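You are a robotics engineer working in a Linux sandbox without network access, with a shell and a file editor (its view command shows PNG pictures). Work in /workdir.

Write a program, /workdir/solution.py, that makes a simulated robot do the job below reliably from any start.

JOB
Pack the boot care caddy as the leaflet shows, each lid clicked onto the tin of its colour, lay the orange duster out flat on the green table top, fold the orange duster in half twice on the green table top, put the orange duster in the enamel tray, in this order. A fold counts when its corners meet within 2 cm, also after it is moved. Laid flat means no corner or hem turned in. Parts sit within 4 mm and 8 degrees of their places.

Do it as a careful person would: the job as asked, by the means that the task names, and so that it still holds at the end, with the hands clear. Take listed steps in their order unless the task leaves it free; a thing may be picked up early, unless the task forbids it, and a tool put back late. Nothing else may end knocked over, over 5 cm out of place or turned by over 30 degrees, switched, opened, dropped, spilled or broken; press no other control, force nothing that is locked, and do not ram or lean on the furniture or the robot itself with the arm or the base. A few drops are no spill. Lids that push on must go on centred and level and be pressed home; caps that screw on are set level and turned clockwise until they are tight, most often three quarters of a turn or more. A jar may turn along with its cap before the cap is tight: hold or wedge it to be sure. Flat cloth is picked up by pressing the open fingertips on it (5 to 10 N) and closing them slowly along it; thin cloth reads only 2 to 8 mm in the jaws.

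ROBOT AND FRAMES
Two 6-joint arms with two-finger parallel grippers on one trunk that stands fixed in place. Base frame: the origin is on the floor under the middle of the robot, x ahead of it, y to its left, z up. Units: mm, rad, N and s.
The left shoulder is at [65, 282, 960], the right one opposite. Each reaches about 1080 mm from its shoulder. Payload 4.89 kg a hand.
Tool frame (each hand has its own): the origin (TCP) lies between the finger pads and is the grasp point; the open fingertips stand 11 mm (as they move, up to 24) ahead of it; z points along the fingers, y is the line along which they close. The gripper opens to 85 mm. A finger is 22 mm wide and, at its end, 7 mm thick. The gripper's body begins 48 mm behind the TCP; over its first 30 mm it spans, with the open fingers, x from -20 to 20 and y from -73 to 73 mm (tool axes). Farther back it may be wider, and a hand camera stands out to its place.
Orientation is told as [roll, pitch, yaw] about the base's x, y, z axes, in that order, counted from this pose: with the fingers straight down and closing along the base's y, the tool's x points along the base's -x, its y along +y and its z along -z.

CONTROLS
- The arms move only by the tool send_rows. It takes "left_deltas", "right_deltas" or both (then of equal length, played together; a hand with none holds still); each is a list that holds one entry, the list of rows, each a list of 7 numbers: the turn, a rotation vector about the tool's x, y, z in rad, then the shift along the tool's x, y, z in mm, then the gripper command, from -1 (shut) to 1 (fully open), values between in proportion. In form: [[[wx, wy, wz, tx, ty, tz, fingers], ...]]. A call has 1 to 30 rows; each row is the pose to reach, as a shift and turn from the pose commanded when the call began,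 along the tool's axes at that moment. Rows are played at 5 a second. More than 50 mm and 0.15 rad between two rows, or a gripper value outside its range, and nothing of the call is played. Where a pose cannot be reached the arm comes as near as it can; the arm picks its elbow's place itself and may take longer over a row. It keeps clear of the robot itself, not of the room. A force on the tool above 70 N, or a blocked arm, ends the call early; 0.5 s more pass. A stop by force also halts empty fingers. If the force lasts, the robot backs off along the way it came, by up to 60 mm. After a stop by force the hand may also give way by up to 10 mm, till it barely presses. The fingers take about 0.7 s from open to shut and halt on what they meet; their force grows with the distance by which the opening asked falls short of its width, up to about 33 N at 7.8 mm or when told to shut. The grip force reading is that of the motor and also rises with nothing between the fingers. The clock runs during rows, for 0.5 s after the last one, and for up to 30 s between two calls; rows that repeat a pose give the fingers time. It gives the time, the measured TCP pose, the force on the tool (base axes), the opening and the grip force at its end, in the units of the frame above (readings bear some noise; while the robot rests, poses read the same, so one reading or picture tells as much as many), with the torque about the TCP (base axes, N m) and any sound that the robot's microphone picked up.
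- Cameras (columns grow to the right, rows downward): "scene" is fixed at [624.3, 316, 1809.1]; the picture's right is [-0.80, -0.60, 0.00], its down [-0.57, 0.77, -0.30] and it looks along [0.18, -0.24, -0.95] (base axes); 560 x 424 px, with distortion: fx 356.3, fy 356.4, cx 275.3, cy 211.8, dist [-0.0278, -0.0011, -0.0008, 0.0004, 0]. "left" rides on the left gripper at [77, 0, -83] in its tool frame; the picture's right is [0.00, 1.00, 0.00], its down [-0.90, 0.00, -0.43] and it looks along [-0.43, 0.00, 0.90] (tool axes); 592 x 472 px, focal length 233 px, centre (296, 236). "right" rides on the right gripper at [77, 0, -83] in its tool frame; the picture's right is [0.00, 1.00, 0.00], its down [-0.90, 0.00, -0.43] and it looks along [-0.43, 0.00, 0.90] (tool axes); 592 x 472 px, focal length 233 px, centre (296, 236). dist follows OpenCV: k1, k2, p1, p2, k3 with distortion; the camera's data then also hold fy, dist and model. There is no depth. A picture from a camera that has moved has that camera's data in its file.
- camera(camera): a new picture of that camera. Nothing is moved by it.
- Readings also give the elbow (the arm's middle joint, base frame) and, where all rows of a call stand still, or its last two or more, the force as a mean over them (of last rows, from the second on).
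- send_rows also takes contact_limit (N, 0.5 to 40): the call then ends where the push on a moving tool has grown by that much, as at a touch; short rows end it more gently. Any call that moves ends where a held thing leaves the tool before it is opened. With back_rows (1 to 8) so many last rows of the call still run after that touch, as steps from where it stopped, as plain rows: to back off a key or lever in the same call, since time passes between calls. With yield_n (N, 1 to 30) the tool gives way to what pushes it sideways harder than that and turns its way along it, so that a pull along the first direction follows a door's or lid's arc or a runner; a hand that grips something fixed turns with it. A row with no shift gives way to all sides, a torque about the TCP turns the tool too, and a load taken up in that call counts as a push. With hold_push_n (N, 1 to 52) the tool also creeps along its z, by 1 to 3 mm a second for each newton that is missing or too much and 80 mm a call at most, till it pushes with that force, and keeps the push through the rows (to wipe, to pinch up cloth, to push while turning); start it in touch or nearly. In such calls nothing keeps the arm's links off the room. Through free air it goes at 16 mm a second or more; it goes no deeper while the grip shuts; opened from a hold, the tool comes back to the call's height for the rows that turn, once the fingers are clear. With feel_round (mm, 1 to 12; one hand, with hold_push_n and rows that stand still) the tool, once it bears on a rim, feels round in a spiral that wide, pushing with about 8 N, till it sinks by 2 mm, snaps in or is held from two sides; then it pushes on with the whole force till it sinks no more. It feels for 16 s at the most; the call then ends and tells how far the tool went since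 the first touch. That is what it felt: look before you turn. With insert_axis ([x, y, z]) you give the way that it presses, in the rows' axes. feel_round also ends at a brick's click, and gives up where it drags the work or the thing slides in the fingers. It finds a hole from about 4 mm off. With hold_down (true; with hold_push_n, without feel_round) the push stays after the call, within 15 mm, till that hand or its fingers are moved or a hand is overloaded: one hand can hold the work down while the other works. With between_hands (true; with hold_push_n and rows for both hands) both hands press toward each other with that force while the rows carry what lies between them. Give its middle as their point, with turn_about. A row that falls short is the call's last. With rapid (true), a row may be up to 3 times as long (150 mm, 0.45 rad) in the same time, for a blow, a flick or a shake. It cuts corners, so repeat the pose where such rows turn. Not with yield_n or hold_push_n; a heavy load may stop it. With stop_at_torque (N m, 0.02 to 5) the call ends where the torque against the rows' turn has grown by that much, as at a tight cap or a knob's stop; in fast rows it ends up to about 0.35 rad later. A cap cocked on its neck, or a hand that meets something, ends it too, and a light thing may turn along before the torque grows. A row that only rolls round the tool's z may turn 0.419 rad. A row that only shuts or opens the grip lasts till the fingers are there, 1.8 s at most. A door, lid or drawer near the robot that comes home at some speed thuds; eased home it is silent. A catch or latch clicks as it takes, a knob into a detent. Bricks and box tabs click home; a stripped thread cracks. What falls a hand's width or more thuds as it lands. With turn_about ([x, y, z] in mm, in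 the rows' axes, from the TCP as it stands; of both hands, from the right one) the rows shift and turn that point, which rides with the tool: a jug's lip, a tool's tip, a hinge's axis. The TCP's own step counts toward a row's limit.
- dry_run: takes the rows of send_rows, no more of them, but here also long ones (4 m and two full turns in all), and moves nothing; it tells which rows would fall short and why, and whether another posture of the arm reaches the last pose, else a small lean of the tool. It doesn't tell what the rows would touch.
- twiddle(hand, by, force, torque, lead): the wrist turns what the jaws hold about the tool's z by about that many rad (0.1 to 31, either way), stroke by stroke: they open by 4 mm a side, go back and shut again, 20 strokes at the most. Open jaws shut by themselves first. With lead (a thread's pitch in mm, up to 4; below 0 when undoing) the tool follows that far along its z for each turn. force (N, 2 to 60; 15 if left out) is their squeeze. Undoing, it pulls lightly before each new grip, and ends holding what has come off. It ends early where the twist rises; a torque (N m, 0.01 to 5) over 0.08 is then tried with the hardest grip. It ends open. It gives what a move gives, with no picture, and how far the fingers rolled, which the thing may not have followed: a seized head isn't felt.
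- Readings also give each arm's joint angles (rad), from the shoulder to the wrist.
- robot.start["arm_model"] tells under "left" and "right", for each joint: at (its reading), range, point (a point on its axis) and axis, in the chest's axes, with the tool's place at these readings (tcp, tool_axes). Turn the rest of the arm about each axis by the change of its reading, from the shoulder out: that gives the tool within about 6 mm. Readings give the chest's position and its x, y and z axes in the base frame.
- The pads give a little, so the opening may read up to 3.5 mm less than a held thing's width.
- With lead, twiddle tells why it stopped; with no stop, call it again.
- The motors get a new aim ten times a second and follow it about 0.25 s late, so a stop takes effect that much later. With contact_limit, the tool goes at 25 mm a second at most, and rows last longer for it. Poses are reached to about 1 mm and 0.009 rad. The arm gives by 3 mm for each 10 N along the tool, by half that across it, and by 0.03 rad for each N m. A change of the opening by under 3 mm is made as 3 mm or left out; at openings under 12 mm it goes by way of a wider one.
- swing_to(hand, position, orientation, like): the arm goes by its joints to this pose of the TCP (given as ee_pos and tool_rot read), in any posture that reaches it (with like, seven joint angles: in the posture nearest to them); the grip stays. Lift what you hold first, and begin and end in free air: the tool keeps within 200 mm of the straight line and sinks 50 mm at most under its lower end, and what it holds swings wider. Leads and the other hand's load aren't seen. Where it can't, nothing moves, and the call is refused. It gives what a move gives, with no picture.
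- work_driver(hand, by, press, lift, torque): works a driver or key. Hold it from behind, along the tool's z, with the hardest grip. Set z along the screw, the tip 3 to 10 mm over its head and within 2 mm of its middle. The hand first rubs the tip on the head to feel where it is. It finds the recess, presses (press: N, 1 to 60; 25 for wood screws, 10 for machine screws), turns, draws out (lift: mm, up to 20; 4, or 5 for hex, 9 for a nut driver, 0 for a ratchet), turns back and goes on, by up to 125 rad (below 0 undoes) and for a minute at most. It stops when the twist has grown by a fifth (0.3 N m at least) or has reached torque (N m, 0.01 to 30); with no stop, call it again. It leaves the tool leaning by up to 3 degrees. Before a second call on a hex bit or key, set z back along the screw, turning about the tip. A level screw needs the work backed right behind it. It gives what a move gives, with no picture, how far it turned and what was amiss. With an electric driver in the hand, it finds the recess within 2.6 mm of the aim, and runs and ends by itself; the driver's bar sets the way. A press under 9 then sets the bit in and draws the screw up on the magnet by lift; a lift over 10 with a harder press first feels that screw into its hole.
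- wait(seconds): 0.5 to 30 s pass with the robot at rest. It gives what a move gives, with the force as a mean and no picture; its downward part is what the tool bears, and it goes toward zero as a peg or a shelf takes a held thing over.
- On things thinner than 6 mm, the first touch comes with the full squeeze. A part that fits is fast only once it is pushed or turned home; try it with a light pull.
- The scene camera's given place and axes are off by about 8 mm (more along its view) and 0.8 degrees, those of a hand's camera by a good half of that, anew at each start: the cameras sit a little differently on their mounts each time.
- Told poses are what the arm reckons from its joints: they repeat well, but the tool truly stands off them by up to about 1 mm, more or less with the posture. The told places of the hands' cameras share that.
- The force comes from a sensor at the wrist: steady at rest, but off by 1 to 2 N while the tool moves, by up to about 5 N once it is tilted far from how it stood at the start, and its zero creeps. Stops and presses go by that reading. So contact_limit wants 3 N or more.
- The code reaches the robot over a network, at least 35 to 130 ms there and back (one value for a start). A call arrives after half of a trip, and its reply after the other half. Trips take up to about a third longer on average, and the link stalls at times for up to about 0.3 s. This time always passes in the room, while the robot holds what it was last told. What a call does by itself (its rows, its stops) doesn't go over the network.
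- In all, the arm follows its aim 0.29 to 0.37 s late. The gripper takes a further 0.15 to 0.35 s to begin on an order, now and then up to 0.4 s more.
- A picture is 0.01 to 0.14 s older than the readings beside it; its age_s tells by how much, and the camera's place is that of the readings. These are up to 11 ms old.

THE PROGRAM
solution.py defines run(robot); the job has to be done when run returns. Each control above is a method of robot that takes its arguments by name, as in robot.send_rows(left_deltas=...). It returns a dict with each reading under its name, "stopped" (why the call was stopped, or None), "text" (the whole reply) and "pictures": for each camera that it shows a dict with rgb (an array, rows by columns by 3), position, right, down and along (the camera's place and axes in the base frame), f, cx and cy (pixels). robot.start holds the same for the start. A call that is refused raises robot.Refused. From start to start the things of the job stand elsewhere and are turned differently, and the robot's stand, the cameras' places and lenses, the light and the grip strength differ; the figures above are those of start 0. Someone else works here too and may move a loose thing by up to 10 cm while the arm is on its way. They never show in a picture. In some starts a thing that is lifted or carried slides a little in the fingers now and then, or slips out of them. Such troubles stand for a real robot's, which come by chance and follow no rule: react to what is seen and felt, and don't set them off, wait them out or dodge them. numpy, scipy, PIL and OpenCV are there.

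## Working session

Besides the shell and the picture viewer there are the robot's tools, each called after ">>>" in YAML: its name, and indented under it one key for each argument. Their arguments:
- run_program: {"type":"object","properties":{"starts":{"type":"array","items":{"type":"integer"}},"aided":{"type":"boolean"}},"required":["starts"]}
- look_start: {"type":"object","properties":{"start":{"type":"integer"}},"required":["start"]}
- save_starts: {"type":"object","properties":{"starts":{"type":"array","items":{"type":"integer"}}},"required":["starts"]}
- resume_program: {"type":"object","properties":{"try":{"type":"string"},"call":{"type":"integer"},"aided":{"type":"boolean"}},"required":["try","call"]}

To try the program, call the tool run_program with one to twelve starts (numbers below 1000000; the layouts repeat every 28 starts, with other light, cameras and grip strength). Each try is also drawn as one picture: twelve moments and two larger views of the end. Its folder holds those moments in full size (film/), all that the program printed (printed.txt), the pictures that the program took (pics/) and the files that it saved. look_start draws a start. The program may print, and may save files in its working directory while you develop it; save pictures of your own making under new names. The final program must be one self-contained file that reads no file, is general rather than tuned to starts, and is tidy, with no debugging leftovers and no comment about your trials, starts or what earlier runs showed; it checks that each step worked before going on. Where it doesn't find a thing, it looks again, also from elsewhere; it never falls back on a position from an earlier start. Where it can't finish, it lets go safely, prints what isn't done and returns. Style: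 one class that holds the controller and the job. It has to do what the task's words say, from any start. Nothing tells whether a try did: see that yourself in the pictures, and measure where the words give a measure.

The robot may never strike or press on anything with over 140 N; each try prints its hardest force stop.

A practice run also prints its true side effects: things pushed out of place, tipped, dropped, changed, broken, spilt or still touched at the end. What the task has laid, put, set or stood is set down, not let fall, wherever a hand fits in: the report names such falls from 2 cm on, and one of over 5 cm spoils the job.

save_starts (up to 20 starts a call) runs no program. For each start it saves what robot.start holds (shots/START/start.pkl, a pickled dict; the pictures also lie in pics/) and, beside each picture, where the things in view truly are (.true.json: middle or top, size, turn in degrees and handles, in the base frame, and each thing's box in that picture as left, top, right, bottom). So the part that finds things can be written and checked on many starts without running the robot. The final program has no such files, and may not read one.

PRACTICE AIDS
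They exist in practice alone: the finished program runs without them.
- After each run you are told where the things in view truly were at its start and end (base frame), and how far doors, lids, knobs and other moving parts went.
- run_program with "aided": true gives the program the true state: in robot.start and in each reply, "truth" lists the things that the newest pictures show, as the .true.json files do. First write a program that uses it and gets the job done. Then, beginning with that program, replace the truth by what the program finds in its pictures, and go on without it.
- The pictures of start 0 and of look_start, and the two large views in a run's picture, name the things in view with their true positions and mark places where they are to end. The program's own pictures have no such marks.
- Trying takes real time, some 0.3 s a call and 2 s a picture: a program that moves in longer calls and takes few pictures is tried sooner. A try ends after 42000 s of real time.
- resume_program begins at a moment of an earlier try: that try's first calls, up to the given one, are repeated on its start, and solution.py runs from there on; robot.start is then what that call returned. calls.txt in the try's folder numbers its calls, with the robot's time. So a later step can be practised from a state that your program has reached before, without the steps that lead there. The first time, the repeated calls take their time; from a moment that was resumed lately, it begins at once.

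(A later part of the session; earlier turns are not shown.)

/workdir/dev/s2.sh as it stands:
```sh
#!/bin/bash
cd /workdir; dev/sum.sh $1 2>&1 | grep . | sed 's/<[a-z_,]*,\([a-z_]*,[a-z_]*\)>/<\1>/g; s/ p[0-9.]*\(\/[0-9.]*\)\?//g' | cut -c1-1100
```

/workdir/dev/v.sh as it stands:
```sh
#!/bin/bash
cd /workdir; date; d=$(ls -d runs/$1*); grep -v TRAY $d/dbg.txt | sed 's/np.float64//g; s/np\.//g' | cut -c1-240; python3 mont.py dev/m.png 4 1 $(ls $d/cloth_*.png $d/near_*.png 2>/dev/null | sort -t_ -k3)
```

>>> run_program:
  starts: [505,506,508,510,512,514,515,517,518,520]
  aided: true

```text
start 505: the program ran to its end; ended at 717 s after 355 calls; force stops 0; side effects: none; picture: runs/110_start505/film.png
truly, at the start (base frame, mm): boot care caddy middle [957.0, 293.0, 753.0], turned -122.0 degrees; black polish tin middle [697.0, 294.0, 757.0], turned -1.0 degrees; red polish tin middle [669.0, 92.0, 757.0], turned -62.0 degrees; green polish tin middle [748.0, 166.0, 757.0], turned -89.0 degrees; black shoe brush middle [810.0, 232.0, 757.0], turned -88.0 degrees; yellow shoe brush middle [769.0, 386.0, 757.0], turned -92.0 degrees; leather oil bottle middle [864.0, 10.0, 777.0], turned 19.0 degrees; black tin lid middle [677.0, 193.0, 746.0], turned -95.0 degrees; red tin lid middle [643.0, 383.0, 746.0], turned -79.0 degrees; green tin lid middle [763.0, -64.0, 746.0], turned -130.0 degrees; orange duster middle [938.0, -393.0, 763.0], its own corners [[994.0, -317.0, 747.0], [1004.0, -378.0, 753.0], [832.0, -404.0, 741.0], [897.0, -298.0, 745.0]], 27% lying open; green table top top [850.0, -260.0, 740.0], turned -90.0 degrees; tray top [727.0, -347.0, 744.0], turned -91.0 degrees; enamel tray middle [727.0, -347.0, 752.0],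 turned -91.0 degrees
truly, at the end (base frame, mm): boot care caddy middle [958.0, 292.0, 753.0], turned -121.0 degrees; black polish tin middle [1025.0, 359.0, 769.0], turned 9.0 degrees; red polish tin middle [989.0, 302.0, 769.0], turned -49.0 degrees; green polish tin middle [955.0, 243.0, 769.0], turned -79.0 degrees; black shoe brush middle [962.0, 364.0, 769.0], turned 58.0 degrees; yellow shoe brush middle [898.0, 260.0, 769.0], turned -121.0 degrees; leather oil bottle middle [923.0, 193.0, 789.0], turned 79.0 degrees; black tin lid middle [1025.0, 359.0, 783.0], turned -72.0 degrees; red tin lid middle [989.0, 302.0, 783.0], turned -81.0 degrees; green tin lid middle [955.0, 243.0, 783.0], turned -90.0 degrees; orange duster middle [718.0, -354.0, 748.0], its own corners [[646.0, -420.0, 748.0], [652.0, -420.0, 750.0], [651.0, -418.0, 751.0], [649.0, -424.0, 748.0]], 26% lying open; green table top top [850.0, -260.0, 740.0], turned -90.0 degrees; tray top [727.0, -347.0, 744.0], turned -91.0 degrees; enamel tray middle [727.0, -347.0, 752.0], turned -91.0 degrees
The job is done.

start 506: the program ran to its end; ended at 799 s after 389 calls; force stops 0; side effects: none; picture: runs/110_start506/film.png
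truly, at the start (base frame, mm): boot care caddy middle [942.0, 282.0, 753.0], turned 109.0 degrees; black polish tin middle [738.0, 312.0, 757.0], turned -85.0 degrees; red polish tin middle [792.0, 214.0, 757.0], turned -20.0 degrees; green polish tin middle [744.0, 393.0, 757.0], turned -94.0 degrees; black shoe brush middle [768.0, 32.0, 757.0], turned -99.0 degrees; yellow shoe brush middle [803.0, 355.0, 757.0], turned -93.0 degrees; leather oil bottle middle [677.0, 49.0, 777.0], turned -119.0 degrees; black tin lid middle [662.0, 130.0, 746.0], turned -9.0 degrees; red tin lid middle [644.0, 373.0, 746.0], turned -20.0 degrees; green tin lid middle [671.0, 235.0, 746.0], turned -93.0 degrees; orange duster middle [952.0, -349.0, 764.0], its own corners [[1026.0, -280.0, 747.0], [1032.0, -348.0, 744.0], [849.0, -342.0, 741.0], [935.0, -259.0, 747.0]], 28% lying open; green table top top [850.0, -260.0, 740.0], turned -90.0 degrees; tray top [740.0, -289.0, 744.0], turned -97.0 degrees; enamel tray middle [740.0, -289.0, 752.0], turned -97.0 degrees
truly, at the end (base frame, mm): boot care caddy middle [943.0, 282.0, 753.0], turned 109.0 degrees; black polish tin middle [951.0, 188.0, 769.0], turned -96.0 degrees; red polish tin middle [929.0, 252.0, 769.0], turned -20.0 degrees; black shoe brush middle [995.0, 235.0, 769.0], turned -71.0 degrees; yellow shoe brush middle [957.0, 351.0, 769.0], turned 109.0 degrees; leather oil bottle middle [889.0, 372.0, 789.0], turned -143.0 degrees; black tin lid middle [951.0, 188.0, 783.0], turned 4.0 degrees; red tin lid middle [929.0, 252.0, 783.0], turned -55.0 degrees; green tin lid middle [907.0, 316.0, 783.0], turned -116.0 degrees; orange duster middle [734.0, -293.0, 748.0], its own corners [[655.0, -353.0,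 750.0], [653.0, -352.0, 748.0], [656.0, -350.0, 747.0], [656.0, -350.0, 745.0]], 27% lying open; green table top top [850.0, -260.0, 740.0], turned -90.0 degrees; tray top [741.0, -289.0, 744.0], turned -97.0 degrees; enamel tray middle [741.0, -289.0, 752.0], turned -97.0 degrees
The job is done.

start 508: the program ran to its end; ended at 2204 s after 946 calls; force stops 0; side effects: none; picture: runs/110_start508/film.png
truly, at the start (base frame, mm): boot care caddy middle [916.0, 132.0, 753.0], turned 87.0 degrees; black polish tin middle [765.0, 334.0, 757.0], turned -173.0 degrees; red polish tin middle [763.0, 241.0, 757.0], turned -83.0 degrees; green polish tin middle [778.0, 158.0, 757.0], turned -137.0 degrees; black shoe brush middle [741.0, -23.0, 757.0], turned 156.0 degrees; yellow shoe brush middle [901.0, 368.0, 757.0], turned 121.0 degrees; leather oil bottle middle [699.0, 120.0, 777.0], turned -58.0 degrees; black tin lid middle [628.0, 166.0, 746.0], turned 111.0 degrees; red tin lid middle [666.0, 394.0, 746.0], turned 121.0 degrees; green tin lid middle [635.0, 295.0, 746.0], turned 96.0 degrees; orange duster middle [950.0, -398.0, 762.0], its own corners [[1001.0, -332.0, 754.0], [1018.0, -386.0, 747.0], [838.0, -395.0, 741.0], [915.0, -293.0, 744.0]], 27% lying open; green table top top [850.0, -260.0, 740.0], turned -90.0 degrees; tray top [723.0, -375.0, 744.0], turned -84.0 degrees; enamel tray middle [723.0, -375.0, 752.0], turned -84.0 degrees
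truly, at the end (base frame, mm): boot care caddy middle [956.0, 135.0, 753.0], turned 90.0 degrees; black polish tin middle [933.0, 44.0, 769.0], turned 169.0 degrees; green polish tin middle [933.0, 179.0, 769.0], turned -131.0 degrees; black shoe brush middle [990.0, 74.0, 769.0], turned 90.0 degrees; yellow shoe brush middle [990.0, 197.0, 769.0], turned -89.0 degrees; leather oil bottle middle [933.0, 238.0, 789.0], turned -111.0 degrees; black tin lid middle [933.0, 44.0, 783.0], turned 93.0 degrees; red tin lid middle [933.0, 112.0, 783.0], turned 66.0 degrees; green tin lid middle [933.0, 179.0, 783.0], turned 54.0 degrees; orange duster middle [713.0, -382.0, 749.0], its own corners [[662.0, -463.0, 751.0], [657.0, -462.0, 747.0], [651.0, -460.0, 746.0], [654.0, -459.0, 745.0]], 27% lying open; green table top top [850.0, -260.0, 740.0], turned -90.0 degrees; tray top [723.0, -375.0, 744.0], turned -84.0 degrees; enamel tray middle [723.0, -375.0, 752.0], turned -84.0 degrees
The job is done.

start 510: the program ran to its end; ended at 847 s after 414 calls; force stops 0; side effects: none; picture: runs/110_start510/film.png
truly, at the start (base frame, mm): boot care caddy middle [951.0, 167.0, 753.0], turned 83.0 degrees; black polish tin middle [698.0, 277.0, 757.0], turned -80.0 degrees; red polish tin middle [826.0, 33.0, 757.0], turned -124.0 degrees; green polish tin middle [746.0, 374.0, 757.0], turned -90.0 degrees; black shoe brush middle [802.0, 203.0, 757.0], turned -180.0 degrees; yellow shoe brush middle [844.0, 305.0, 757.0], turned -92.0 degrees; leather oil bottle middle [701.0, 87.0, 777.0], turned -108.0 degrees; black tin lid middle [664.0, 168.0, 746.0], turned -132.0 degrees; red tin lid middle [658.0, 378.0, 746.0], turned -15.0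 degrees; green tin lid middle [619.0, 299.0, 746.0], turned 3.0 degrees; orange duster middle [952.0, -366.0, 761.0], its own corners [[1065.0, -326.0, 744.0], [1039.0, -361.0, 744.0], [842.0, -380.0, 741.0], [888.0, -263.0, 744.0]], 32% lying open; green table top top [850.0, -260.0, 740.0], turned -90.0 degrees; tray top [738.0, -353.0, 744.0], turned -104.0 degrees; enamel tray middle [738.0, -353.0, 752.0], turned -104.0 degrees
truly, at the end (base frame, mm): boot care caddy middle [990.0, 171.0, 753.0], turned 90.0 degrees; red polish tin middle [968.0, 146.0, 769.0], turned -121.0 degrees; green polish tin middle [969.0, 214.0, 769.0], turned -96.0 degrees; black shoe brush middle [1024.0, 108.0, 769.0], turned 90.0 degrees; yellow shoe brush middle [1023.0, 234.0, 769.0], turned -90.0 degrees; leather oil bottle middle [969.0, 274.0, 789.0], turned -32.0 degrees; black tin lid middle [967.0, 79.0, 783.0], turned -126.0 degrees; red tin lid middle [968.0, 146.0, 783.0], turned -69.0 degrees; green tin lid middle [969.0, 214.0, 783.0], turned 45.0 degrees; orange duster middle [732.0, -360.0, 751.0], its own corners [[644.0, -405.0, 745.0], [645.0, -399.0, 746.0], [645.0, -408.0, 747.0], [647.0, -406.0, 749.0]], 25% lying open; green table top top [850.0, -260.0, 740.0], turned -90.0 degrees; tray top [738.0, -353.0, 744.0], turned -104.0 degrees; enamel tray middle [738.0, -353.0, 752.0], turned -104.0 degrees
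The job is done.

start 512: the program ran to its end; ended at 746 s after 364 calls; force stops 0; side effects: none; picture: runs/110_start512/film.png
truly, at the start (base frame, mm): boot care caddy middle [949.0, 327.0, 753.0], turned 96.0 degrees; black polish tin middle [633.0, 337.0, 757.0], turned -168.0 degrees; red polish tin middle [725.0, 346.0, 757.0], turned -70.0 degrees; green polish tin middle [735.0, 449.0, 757.0], turned -96.0 degrees; black shoe brush middle [743.0, 214.0, 757.0], turned -82.0 degrees; yellow shoe brush middle [837.0, 425.0, 757.0], turned -105.0 degrees; leather oil bottle middle [737.0, 108.0, 777.0], turned 158.0 degrees; black tin lid middle [657.0, 263.0, 746.0], turned -90.0 degrees; red tin lid middle [652.0, 445.0, 746.0], turned -78.0 degrees; green tin lid middle [670.0, 185.0, 746.0], turned 5.0 degrees; orange duster middle [934.0, -309.0, 762.0], its own corners [[1014.0, -253.0, 749.0], [1022.0, -307.0, 744.0], [833.0, -292.0, 741.0], [912.0, -195.0, 745.0]], 30% lying open; green table top top [850.0, -210.0, 740.0], turned -90.0 degrees; tray top [721.0, -296.0, 744.0], turned -94.0 degrees; enamel tray middle [721.0, -296.0, 752.0], turned -94.0 degrees
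truly, at the end (base frame, mm): boot care caddy middle [949.0, 327.0, 753.0], turned 96.0 degrees; black polish tin middle [937.0, 233.0, 769.0], turned -154.0 degrees; black shoe brush middle [990.0, 270.0, 769.0], turned 96.0 degrees; yellow shoe brush middle [977.0, 393.0, 769.0], turned -84.0 degrees; leather oil bottle middle [917.0, 427.0, 789.0], turned -118.0 degrees; black tin lid middle [937.0, 233.0, 783.0], turned -55.0 degrees; red tin lid middle [930.0, 300.0, 783.0], turned -127.0 degrees; green tin lid middle [922.0, 368.0, 783.0], turned -18.0 degrees; orange duster middle [715.0, -305.0, 750.0], its own corners [[638.0, -366.0, 747.0], [642.0, -360.0, 749.0], [637.0, -363.0, 745.0], [636.0, -359.0, 746.0]], 25% lying open; green table top top [850.0, -210.0, 740.0], turned -90.0 degrees; tray top [721.0, -296.0, 744.0], turned -94.0 degrees; enamel tray middle [721.0, -296.0, 752.0], turned -94.0 degrees; roller wing nut middle [790.0, -675.0, 883.0], turned -90.0 degrees; end collar middle [790.0, -675.0, 866.0], turned -90.0 degrees
The job is done.

start 514: the program ran to its end; ended at 953 s after 470 calls; force stops 0; side effects: none; picture: runs/110_start514/film.png
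truly, at the start (base frame, mm): boot care caddy middle [947.0, 277.0, 753.0], turned -75.0 degrees; black polish tin middle [709.0, 285.0, 757.0], turned -89.0 degrees; red polish tin middle [791.0, 96.0, 757.0], turned -129.0 degrees; green polish tin middle [743.0, 385.0, 757.0], turned -14.0 degrees; black shoe brush middle [791.0, 244.0, 757.0], turned -78.0 degrees; yellow shoe brush middle [821.0, 374.0, 757.0], turned -93.0 degrees; leather oil bottle middle [639.0, 77.0, 777.0], turned 9.0 degrees; black tin lid middle [686.0, 170.0, 746.0], turned 116.0 degrees; red tin lid middle [651.0, 403.0, 746.0], turned -107.0 degrees; green tin lid middle [610.0, 312.0, 746.0], turned -53.0 degrees; orange duster middle [931.0, -355.0, 761.0], its own corners [[1006.0, -292.0, 746.0], [1015.0, -375.0, 744.0], [841.0, -338.0, 758.0], [913.0, -240.0, 744.0]], 31% lying open; green table top top [850.0, -260.0, 740.0], turned -90.0 degrees; tray top [754.0, -398.0, 744.0], turned -92.0 degrees
truly, at the end (base frame, mm): boot care caddy middle [948.0, 277.0, 753.0], turned -75.0 degrees; black polish tin middle [945.0, 372.0, 769.0], turned -79.0 degrees; red polish tin middle [962.0, 305.0, 769.0], turned -120.0 degrees; green polish tin middle [981.0, 241.0, 769.0], turned -28.0 degrees; black shoe brush middle [898.0, 326.0, 769.0], turned -74.0 degrees; yellow shoe brush middle [931.0, 207.0, 769.0], turned 105.0 degrees; leather oil bottle middle [995.0, 184.0, 789.0], turned -5.0 degrees; black tin lid middle [945.0, 372.0, 783.0], turned 114.0 degrees; red tin lid middle [962.0, 305.0, 783.0], turned -145.0 degrees; green tin lid middle [981.0, 241.0, 783.0], turned -80.0 degrees; orange duster middle [744.0, -409.0, 749.0], its own corners [[681.0, -480.0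, 756.0], [677.0, -475.0, 749.0], [674.0, -477.0, 747.0], [674.0, -481.0, 745.0]], 26% lying open; green table top top [850.0, -260.0, 740.0], turned -90.0 degrees; tray top [755.0, -399.0, 744.0], turned -92.0 degrees; enamel tray middle [755.0, -399.0, 752.0], turned -92.0 degrees
The job is done.

start 515: the program ran to its end; ended at 767 s after 380 calls; force stops 0; side effects: none; picture: runs/110_start515/film.png
truly, at the start (base frame, mm): boot care caddy middle [917.0, 186.0, 753.0], turned -92.0 degrees; black polish tin middle [770.0, -8.0, 757.0], turned -104.0 degrees; red polish tin middle [668.0, 138.0, 757.0], turned -89.0 degrees; green polish tin middle [753.0, 159.0, 757.0], turned -52.0 degrees; black shoe brush middle [784.0, 324.0, 757.0], turned 172.0 degrees; yellow shoe brush middle [803.0, 402.0, 757.0], turned -33.0 degrees; leather oil bottle middle [649.0, -70.0, 777.0], turned -125.0 degrees; black tin lid middle [649.0, 217.0, 746.0], turned -9.0 degrees; red tin lid middle [648.0, 375.0, 746.0], turned -104.0 degrees; green tin lid middle [659.0, 293.0, 746.0], turned -90.0 degrees; orange duster middle [940.0, -324.0, 765.0], its own corners [[1007.0, -254.0, 744.0], [1019.0, -316.0, 749.0], [845.0, -329.0, 741.0], [915.0, -247.0, 748.0]], 25% lying open; green table top top [850.0, -260.0, 740.0], turned -90.0 degrees; tray top [739.0, -307.0, 744.0], turned -99.0 degrees; enamel tray middle [739.0, -307.0, 752.0], turned -99.0 degrees
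truly, at the end (base frame, mm): boot care caddy middle [959.0, 187.0, 753.0], turned -90.0 degrees; black polish tin middle [980.0, 279.0, 769.0], turned -74.0 degrees; red polish tin middle [980.0, 211.0, 769.0], turned -84.0 degrees; black shoe brush middle [924.0, 251.0, 769.0], turned -90.0 degrees; yellow shoe brush middle [923.0, 123.0, 769.0], turned -90.0 degrees; leather oil bottle middle [981.0, 84.0, 789.0], turned -167.0 degrees; black tin lid middle [980.0, 279.0, 783.0], turned -39.0 degrees; red tin lid middle [980.0, 211.0, 783.0], turned -121.0 degrees; green tin lid middle [981.0, 143.0, 783.0], turned -125.0 degrees; orange duster middle [736.0, -313.0, 752.0], its own corners [[654.0, -367.0, 745.0], [657.0, -361.0, 747.0], [654.0, -367.0, 748.0], [656.0, -367.0, 750.0]], 25% lying open; green table top top [850.0, -260.0, 740.0], turned -90.0 degrees; tray top [739.0, -307.0, 744.0], turned -99.0 degrees; enamel tray middle [739.0, -307.0, 752.0], turned -99.0 degrees
The job is done.

start 517: the program ran to its end; ended at 804 s after 420 calls; force stops 0; side effects: bc cloth on the floor; picture: runs/110_start517/film.png
truly, at the start (base frame, mm): boot care caddy middle [950.0, 309.0, 753.0], turned 76.0 degrees; black polish tin middle [739.0, 356.0, 757.0], turned -89.0 degrees; red polish tin middle [731.0, 253.0, 757.0], turned -117.0 degrees; green polish tin middle [732.0, 428.0, 757.0], turned 4.0 degrees; black shoe brush middle [810.0, 273.0, 757.0], turned 73.0 degrees; yellow shoe brush middle [824.0, 428.0, 757.0], turned -83.0 degrees; leather oil bottle middle [766.0, 38.0, 777.0], turned -145.0 degrees; black tin lid middle [648.0, 254.0, 746.0], turned 81.0 degrees; red tin lid middle [655.0, 366.0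, 746.0], turned -81.0 degrees; green tin lid middle [861.0, 40.0, 746.0], turned -58.0 degrees; orange duster middle [942.0, -294.0, 763.0], its own corners [[988.0, -219.0, 757.0], [1025.0, -271.0, 749.0], [842.0, -317.0, 741.0], [896.0, -195.0, 745.0]], 28% lying open; green table top top [850.0, -210.0, 740.0], turned -90.0 degrees; tray top [727.0, -242.0, 744.0], turned -91.0 degrees; enamel tray middle [727.0, -242.0, 752.0], turned -91.0 degrees
truly, at the end (base frame, mm): boot care caddy middle [953.0, 308.0, 753.0], turned 77.0 degrees; black polish tin middle [912.0, 224.0, 769.0], turned -60.0 degrees; red polish tin middle [927.0, 289.0, 769.0], turned -111.0 degrees; green polish tin middle [942.0, 356.0, 769.0], turned 0.0 degrees; black shoe brush middle [973.0, 240.0, 769.0], turned 77.0 degrees; yellow shoe brush middle [1001.0, 361.0, 769.0], turned -102.0 degrees; leather oil bottle middle [955.0, 414.0, 789.0], turned -65.0 degrees; black tin lid middle [912.0, 224.0, 783.0], turned 74.0 degrees; red tin lid middle [927.0, 289.0, 783.0], turned -64.0 degrees; green tin lid middle [942.0, 356.0, 783.0], turned -5.0 degrees; orange duster middle [585.0, 328.0, 16.0], its own corners [[642.0, 250.0, 1.0], [563.0, 260.0, 11.0], [483.0, 406.0, 1.0], [553.0, 283.0, 6.0]], 21% lying open; green table top top [850.0, -210.0, 740.0], turned -90.0 degrees; tray top [727.0, -242.0, 744.0], turned -91.0 degrees; enamel tray middle [727.0, -242.0, 752.0], turned -91.0 degrees; roller wing nut middle [790.0, -675.0, 883.0], turned -90.0 degrees; end collar middle [790.0, -675.0, 866.0], turned -90.0 degrees
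Giving up: the duster is not to be seen
Not done: lay the duster flat, fold it once, fold it again, put it in the tray

start 518: the program ran to its end; ended at 790 s after 393 calls; force stops 0; side effects: none; picture: runs/110_start518/film.png
truly, at the start (base frame, mm): boot care caddy middle [928.0, 141.0, 753.0], turned 104.0 degrees; black polish tin middle [721.0, 298.0, 757.0], turned 11.0 degrees; red polish tin middle [651.0, 220.0, 757.0], turned -103.0 degrees; green polish tin middle [751.0, 393.0, 757.0], turned -97.0 degrees; black shoe brush middle [749.0, 178.0, 757.0], turned -101.0 degrees; yellow shoe brush middle [862.0, 367.0, 757.0], turned -79.0 degrees; leather oil bottle middle [796.0, 82.0, 777.0], turned 53.0 degrees; black tin lid middle [649.0, 427.0, 746.0], turned -14.0 degrees; red tin lid middle [637.0, 298.0, 746.0], turned -176.0 degrees; green tin lid middle [675.0, 57.0, 746.0], turned -166.0 degrees; orange duster middle [956.0, -359.0, 762.0], its own corners [[1018.0, -285.0, 744.0], [1033.0, -343.0, 749.0], [842.0, -368.0, 741.0], [925.0, -268.0, 747.0]], 26% lying open; green table top top [850.0, -260.0, 740.0], turned -90.0 degrees; tray top [745.0, -221.0, 744.0], turned -105.0 degrees; enamel tray middle [745.0, -221.0, 752.0], turned -105.0 degrees
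truly, at the end (base frame, mm): boot care caddy middle [965.0, 135.0, 753.0], turned 91.0 degrees; black polish tin middle [943.0, 43.0, 769.0], turned -20.0 degrees; red polish tin middle [944.0, 111.0, 769.0], turned -132.0 degrees; green polish tin middle [942.0, 179.0, 769.0], turned -129.0 degrees; black shoe brush middle [1001.0, 73.0, 769.0], turned 91.0 degrees; yellow shoe brush middle [998.0, 196.0, 769.0], turned -89.0 degrees; leather oil bottle middle [941.0, 238.0, 789.0], turned 0.0 degrees; black tin lid middle [943.0, 43.0, 783.0], turned -56.0 degrees; red tin lid middle [944.0, 111.0, 783.0], turned 142.0 degrees; green tin lid middle [942.0, 179.0, 783.0], turned 177.0 degrees; orange duster middle [733.0, -222.0, 748.0], its own corners [[652.0, -276.0, 751.0], [651.0, -278.0, 748.0], [651.0, -275.0, 749.0], [649.0, -273.0, 750.0]], 26% lying open; green table top top [850.0, -260.0, 740.0], turned -90.0 degrees; tray top [745.0, -221.0, 744.0], turned -105.0 degrees; enamel tray middle [745.0, -221.0, 752.0], turned -105.0 degrees
The job is done.

start 520: the program ran to its end; ended at 1023 s after 465 calls; force stops 0; side effects: none; picture: runs/110_start520/film.png
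truly, at the start (base frame, mm): boot care caddy middle [390.0, 502.0, 753.0], turned 174.0 degrees; black polish tin middle [329.0, 377.0, 757.0], turned -131.0 degrees; red polish tin middle [705.0, 268.0, 757.0], turned -172.0 degrees; green polish tin middle [361.0, 247.0, 757.0], turned -103.0 degrees; black shoe brush middle [572.0, 257.0, 757.0], turned 99.0 degrees; yellow shoe brush middle [359.0, 309.0, 757.0], turned -3.0 degrees; leather oil bottle middle [648.0, 386.0, 777.0], turned -17.0 degrees; black tin lid middle [447.0, 171.0, 746.0], turned -31.0 degrees; red tin lid middle [318.0, 157.0, 746.0], turned 13.0 degrees; green tin lid middle [472.0, 321.0, 746.0], turned -122.0 degrees; orange duster middle [1020.0, 445.0, 762.0], its own corners [[944.0, 520.0, 744.0], [1028.0, 547.0, 751.0], [1024.0, 371.0, 762.0], [937.0, 374.0, 745.0]], 25% lying open; green table top top [960.0, 350.0, 740.0], turned 0.0 degrees; tray top [923.0, 227.0, 744.0], turned 7.0 degrees; leaflet middle [495.0, 684.0, 873.0], turned 0.0 degrees
truly, at the end (base frame, mm): boot care caddy middle [391.0, 502.0, 753.0], turned 174.0 degrees; black shoe brush middle [459.0, 531.0, 769.0], turned 174.0 degrees; yellow shoe brush middle [335.0, 543.0, 769.0], turned -6.0 degrees; leather oil bottle middle [286.0, 491.0, 789.0], turned -10.0 degrees; black tin lid middle [481.0, 472.0, 783.0], turned 11.0 degrees; red tin lid middle [412.0, 478.0, 783.0], turned 67.0 degrees; green tin lid middle [345.0, 484.0, 783.0], turned -80.0 degrees; orange duster middle [919.0, 214.0, 749.0], its own corners [[854.0, 145.0, 755.0], [854.0, 139.0, 745.0], [855.0, 139.0, 747.0], [853.0, 143.0, 748.0]], 26% lying open; green table top top [960.0, 350.0, 740.0], turned 0.0 degrees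; tray top [924.0, 227.0, 744.0], turned 7.0 degrees; leaflet middle [495.0, 684.0, 873.0], turned 0.0 degrees
The job is done.
```

```bash
cd /workdir; dev/s2.sh 110; for d in runs/110*; do echo $d; grep -h "CURLS\|IRON\|stroked" $d/dbg.txt | sed 's/np.float64//g; s/np\.//g; s/True_/T/g; s/False_/F/g' | cut -c1-190; done
```

```text
110_start505 [171:D0 0.27] SPREAD [227:D0 0.94] tauten(22) [237:D0 0.96] wipe(-89) [251:D1 0.97 min281 top16] c2.1/2.1 [282:D2 0.51 [4, 6]] [292:D2 0.52 [4, 5]] c2.8/3.2 [323:D3 0.26 max6] c4.4 [354:D4 0.26 max7] 
110_start506 [171:D0 0.28]x2 SPREAD [235:D0 0.75] turn_over(-79) turn_over(-1) c2.1/1.6 [272:D0 0.87] [284:D1 0.98 min292 top6] c2.1/1.6 [315:D2 0.5 [3, 3]] [325:D2 0.52 [3, 3]] c2.8/2.8 [356:D3 0.27 max9] c4.4 [388:D4 0.27 max6] 
110_start508 [184:D0 0.27] SPREAD [268:D0 0.45] wipe(-43) wipe(-1) [289:D0 0.48] wipe(-121) wipe(11) [310:D0 0.47] SPREAD [401:D0 0.28] SPREAD [472:D0 0.52] wipe(16) [482:D0 0.55] wipe(72) wipe(0) [503:D0 0.74] turn_over(-3) c1.6/2.1 !not in the fingers<lead,check_grip> [533:D0 0.26] dodge SPREAD [618:D0 0.18] SPREAD [673:D0 0.4] wipe(0) wipe(-8) [694:D0 0.51] wipe(-177) wipe(-85) wipe(4) [725:D0 0.7] turn_over(-20) c0.0/0.0 !corners were not caught<raise_hem,clasp> [749:D0 0.79] [759:D0 0.83] turn_over(0) c0.0/0.0 !corners were not caught<raise_hem,clasp> [783:D0 0.86] [793:D0 0.86] turn_over(-90) turn_over(-1) c1.6/2.1 [830:D0 0.85] [842:D1 0.98 min288 top13] c2.1/2.1 [873:D2 0.5 [4, 13]] [883:D2 0.51 [5, 14]] c3.2/2.8 [914:D3 0.27 max16] c4.4 [945:D4 0.27 max12] 
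110_start510 slip@29 [194:D0 0.32] !duster was not caught<take_hem,lift_heap> [210:D0 0.31]x2 SPREAD [250:D0 0.59] wipe(83) wipe(7) [271:D0 0.74] turn_over(0) c1.6/1.6 [298:D0 0.86] [310:D1 0.99 min291 top6] c1.9/1.9 [341:D2 0.51 [3, 6]] [351:D2 0.51 [2, 5]] c2.9/2.9 [382:D3 0.26 max7] c4.5 [413:D4 0.25 max9] 
110_start512 [178:D0 0.3] SPREAD [233:D0 0.9] wipe(2) [259:D1 0.99 min283 top9] c1.9/1.9 [290:D2 0.5 [3, 8]] [300:D2 0.53 [3, 8]] c2.7/2.7 [331:D3 0.27 max8] c4.2 [363:D4 0.25 max7] 
110_start514 [172:D0 0.31] !duster was not caught<take_hem,lift_heap> [188:D0 0.31] slip@194 !not in the fingers<carry,check_grip> [199:D0 0.3] slip@255 !not in the fingers<carry,check_grip> [265:D0 0.19] SPREAD [307:D0 0.69] turn_over(-98) turn_over(-2) c2.0/2.0 [344:D0 0.85] [354:D0 0.98] tauten(9) [366:D1 0.98 min286 top11] c2.0/2.0 [397:D2 0.5 [2, 6]] [407:D2 0.51 [2, 6]] c2.8/3.6 [438:D3 0.27 max12] c4.8 [469:D4 0.26 max13] 
110_start515 slip@114 [183:D0 0.25] SPREAD [231:D0 0.66] wipe(85) wipe(1) [254:D0 0.99] [266:D1 0.97 min283 top12] c1.6/2.1 [307:D2 0.51 [2, 5]] [317:D2 0.5 [2, 2]] c2.8/2.3 [348:D3 0.26 max9] c3.9 [379:D4 0.25 max7] 
110_start517 [175:D0 0.28] !duster was not caught<take_hem,lift_heap> [191:D0 0.29] SPREAD [239:D0 0.42] wipe(13) wipe(9) [259:D0 0.55] wipe(-91) wipe(40) wipe(-44) [291:D0 0.54]x5 !corner was not caught<take_hem,pinch_trailing> !not to be seen<finish_duster,see_duster>x3 
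110_start518 slip@15 [194:D0 0.26] [239:D0 0.81] [249:D0 0.89] turn_over(-1) c1.6/1.6 [276:D0 0.87] [288:D1 1.0 min287 top8] c2.0/1.6 [319:D2 0.52 [3, 4]] [329:D2 0.52 [3, 4]] c2.3/2.9 [360:D3 0.27 max8] c4.4 [392:D4 0.26 max6] 
110_start520 [172:D0 0.25] SPREAD [261:D0 0.72] turn_over(7) c0.0/1.6 !corners were not caught<raise_hem,clasp> [285:D0 0.79] [295:D0 0.8] turn_over(4) c0.0/1.6 !corners were not caught<raise_hem,clasp> [319:D0 0.8] [329:D0 0.8] wipe(-174) wipe(-77) wipe(-5) [362:D1 0.98 min284 top13] c1.6/1.6 [393:D2 0.51 [2, 4]] [403:D2 0.51 [3, 4]] c2.4/2.9 [434:D3 0.26 max8] c4.3/0.0 [464:D4 0.26 max12] 
runs/110_start505
251 t=472 r=816 CURLS [T, T, T, T] [ 2.1  0.5 -2.8  7.6] [ 4.9 13.9  7.9 12.9] true [((2.0), 3), ((1.0), 14), ((-1.0), 10), ((9.0), 13)]
runs/110_start506
284 t=552 r=987 CURLS [T, T, T, T] [-0.2  1.  -1.3  2.2] [3.  5.6 4.7 7.5] true [((-1.0), 0), ((-1.0), 3), ((-1.0), 3), ((2.0), 6)]
runs/110_start508
842 t=1954 r=5532 CURLS [T, T, T, T] [-1.6  7.7 -4.2  3.4] [-0.9  8.9  4.8  8.5] true [((2.0), 1), ((11.0), 9), ((-1.0), 6), ((6.0), 10)]
runs/110_start510
310 t=604 r=947 CURLS [T, T, T, T] [ 2.6  1.4 -2.7 -1. ] [4.7 5.1 5.5 6.7] true [((2.0), 3), ((0.0), 2), ((-1.0), 6), ((-1.0), 7)]
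runs/110_start512
246 t=465 r=762 CURLS [F, T, T, T] [ 0.2  0.9 -0.3 -1.2] [ 9.2  5.2 11.4  8.5] true [((-1.0), 8), ((0.0), 4), ((-1.0), 12), ((-1.0), 8)]
246 t=465 r=762 IRON right [853.  -81.7] [694.8  98.8]
252 t=478 r=782 stroked left tip [694.9  99.2 740.5] F [-0.4  2.   6.8] w 0.0 | right tip [ 879.1 -111.8  744.6] F [-1.1  0.8 -0.2] w 0.0 |
259 t=494 r=809 CURLS [T, T, T, T] [-2.6  2.1 -0.1 -0.8] [ 6.2  6.4 11.6  8.8] true [((-1.0), 7), ((0.0), 4), ((-1.0), 12), ((-1.0), 8)]
runs/110_start514
366 t=719 r=1514 CURLS [T, T, T, T] [ 3.3  3.1 -0.3 -6.1] [6.9 7.8 6.2 9.5] true [((2.0), 3), ((4.0), 6), ((-1.0), 5), ((-1.0), 12)]
runs/110_start515
266 t=500 r=837 CURLS [T, T, T, T] [-5.3 -3.  -1.4  0. ] [10.   6.7  8.1  7.8] true [((-1.0), 15), ((-1.0), 9), ((-1.0), 6), ((2.0), 7)]
runs/110_start517
runs/110_start518
288 t=544 r=855 CURLS [T, T, T, T] [-2.8  5.  -0.1  2.9] [ 0.4  5.2  5.3 12.3] true [((0.0), 1), ((5.0), 4), ((-1.0), 5), ((-1.0), 11)]
runs/110_start520
362 t=766 r=1479 CURLS [T, T, T, T] [ 1.8 -0.7  2.4 -0.2] [14.5  4.2 10.7  9.6] true [((1.0), 13), ((-1.0), 4), ((-1.0), 9), ((0.0), 9)]
```

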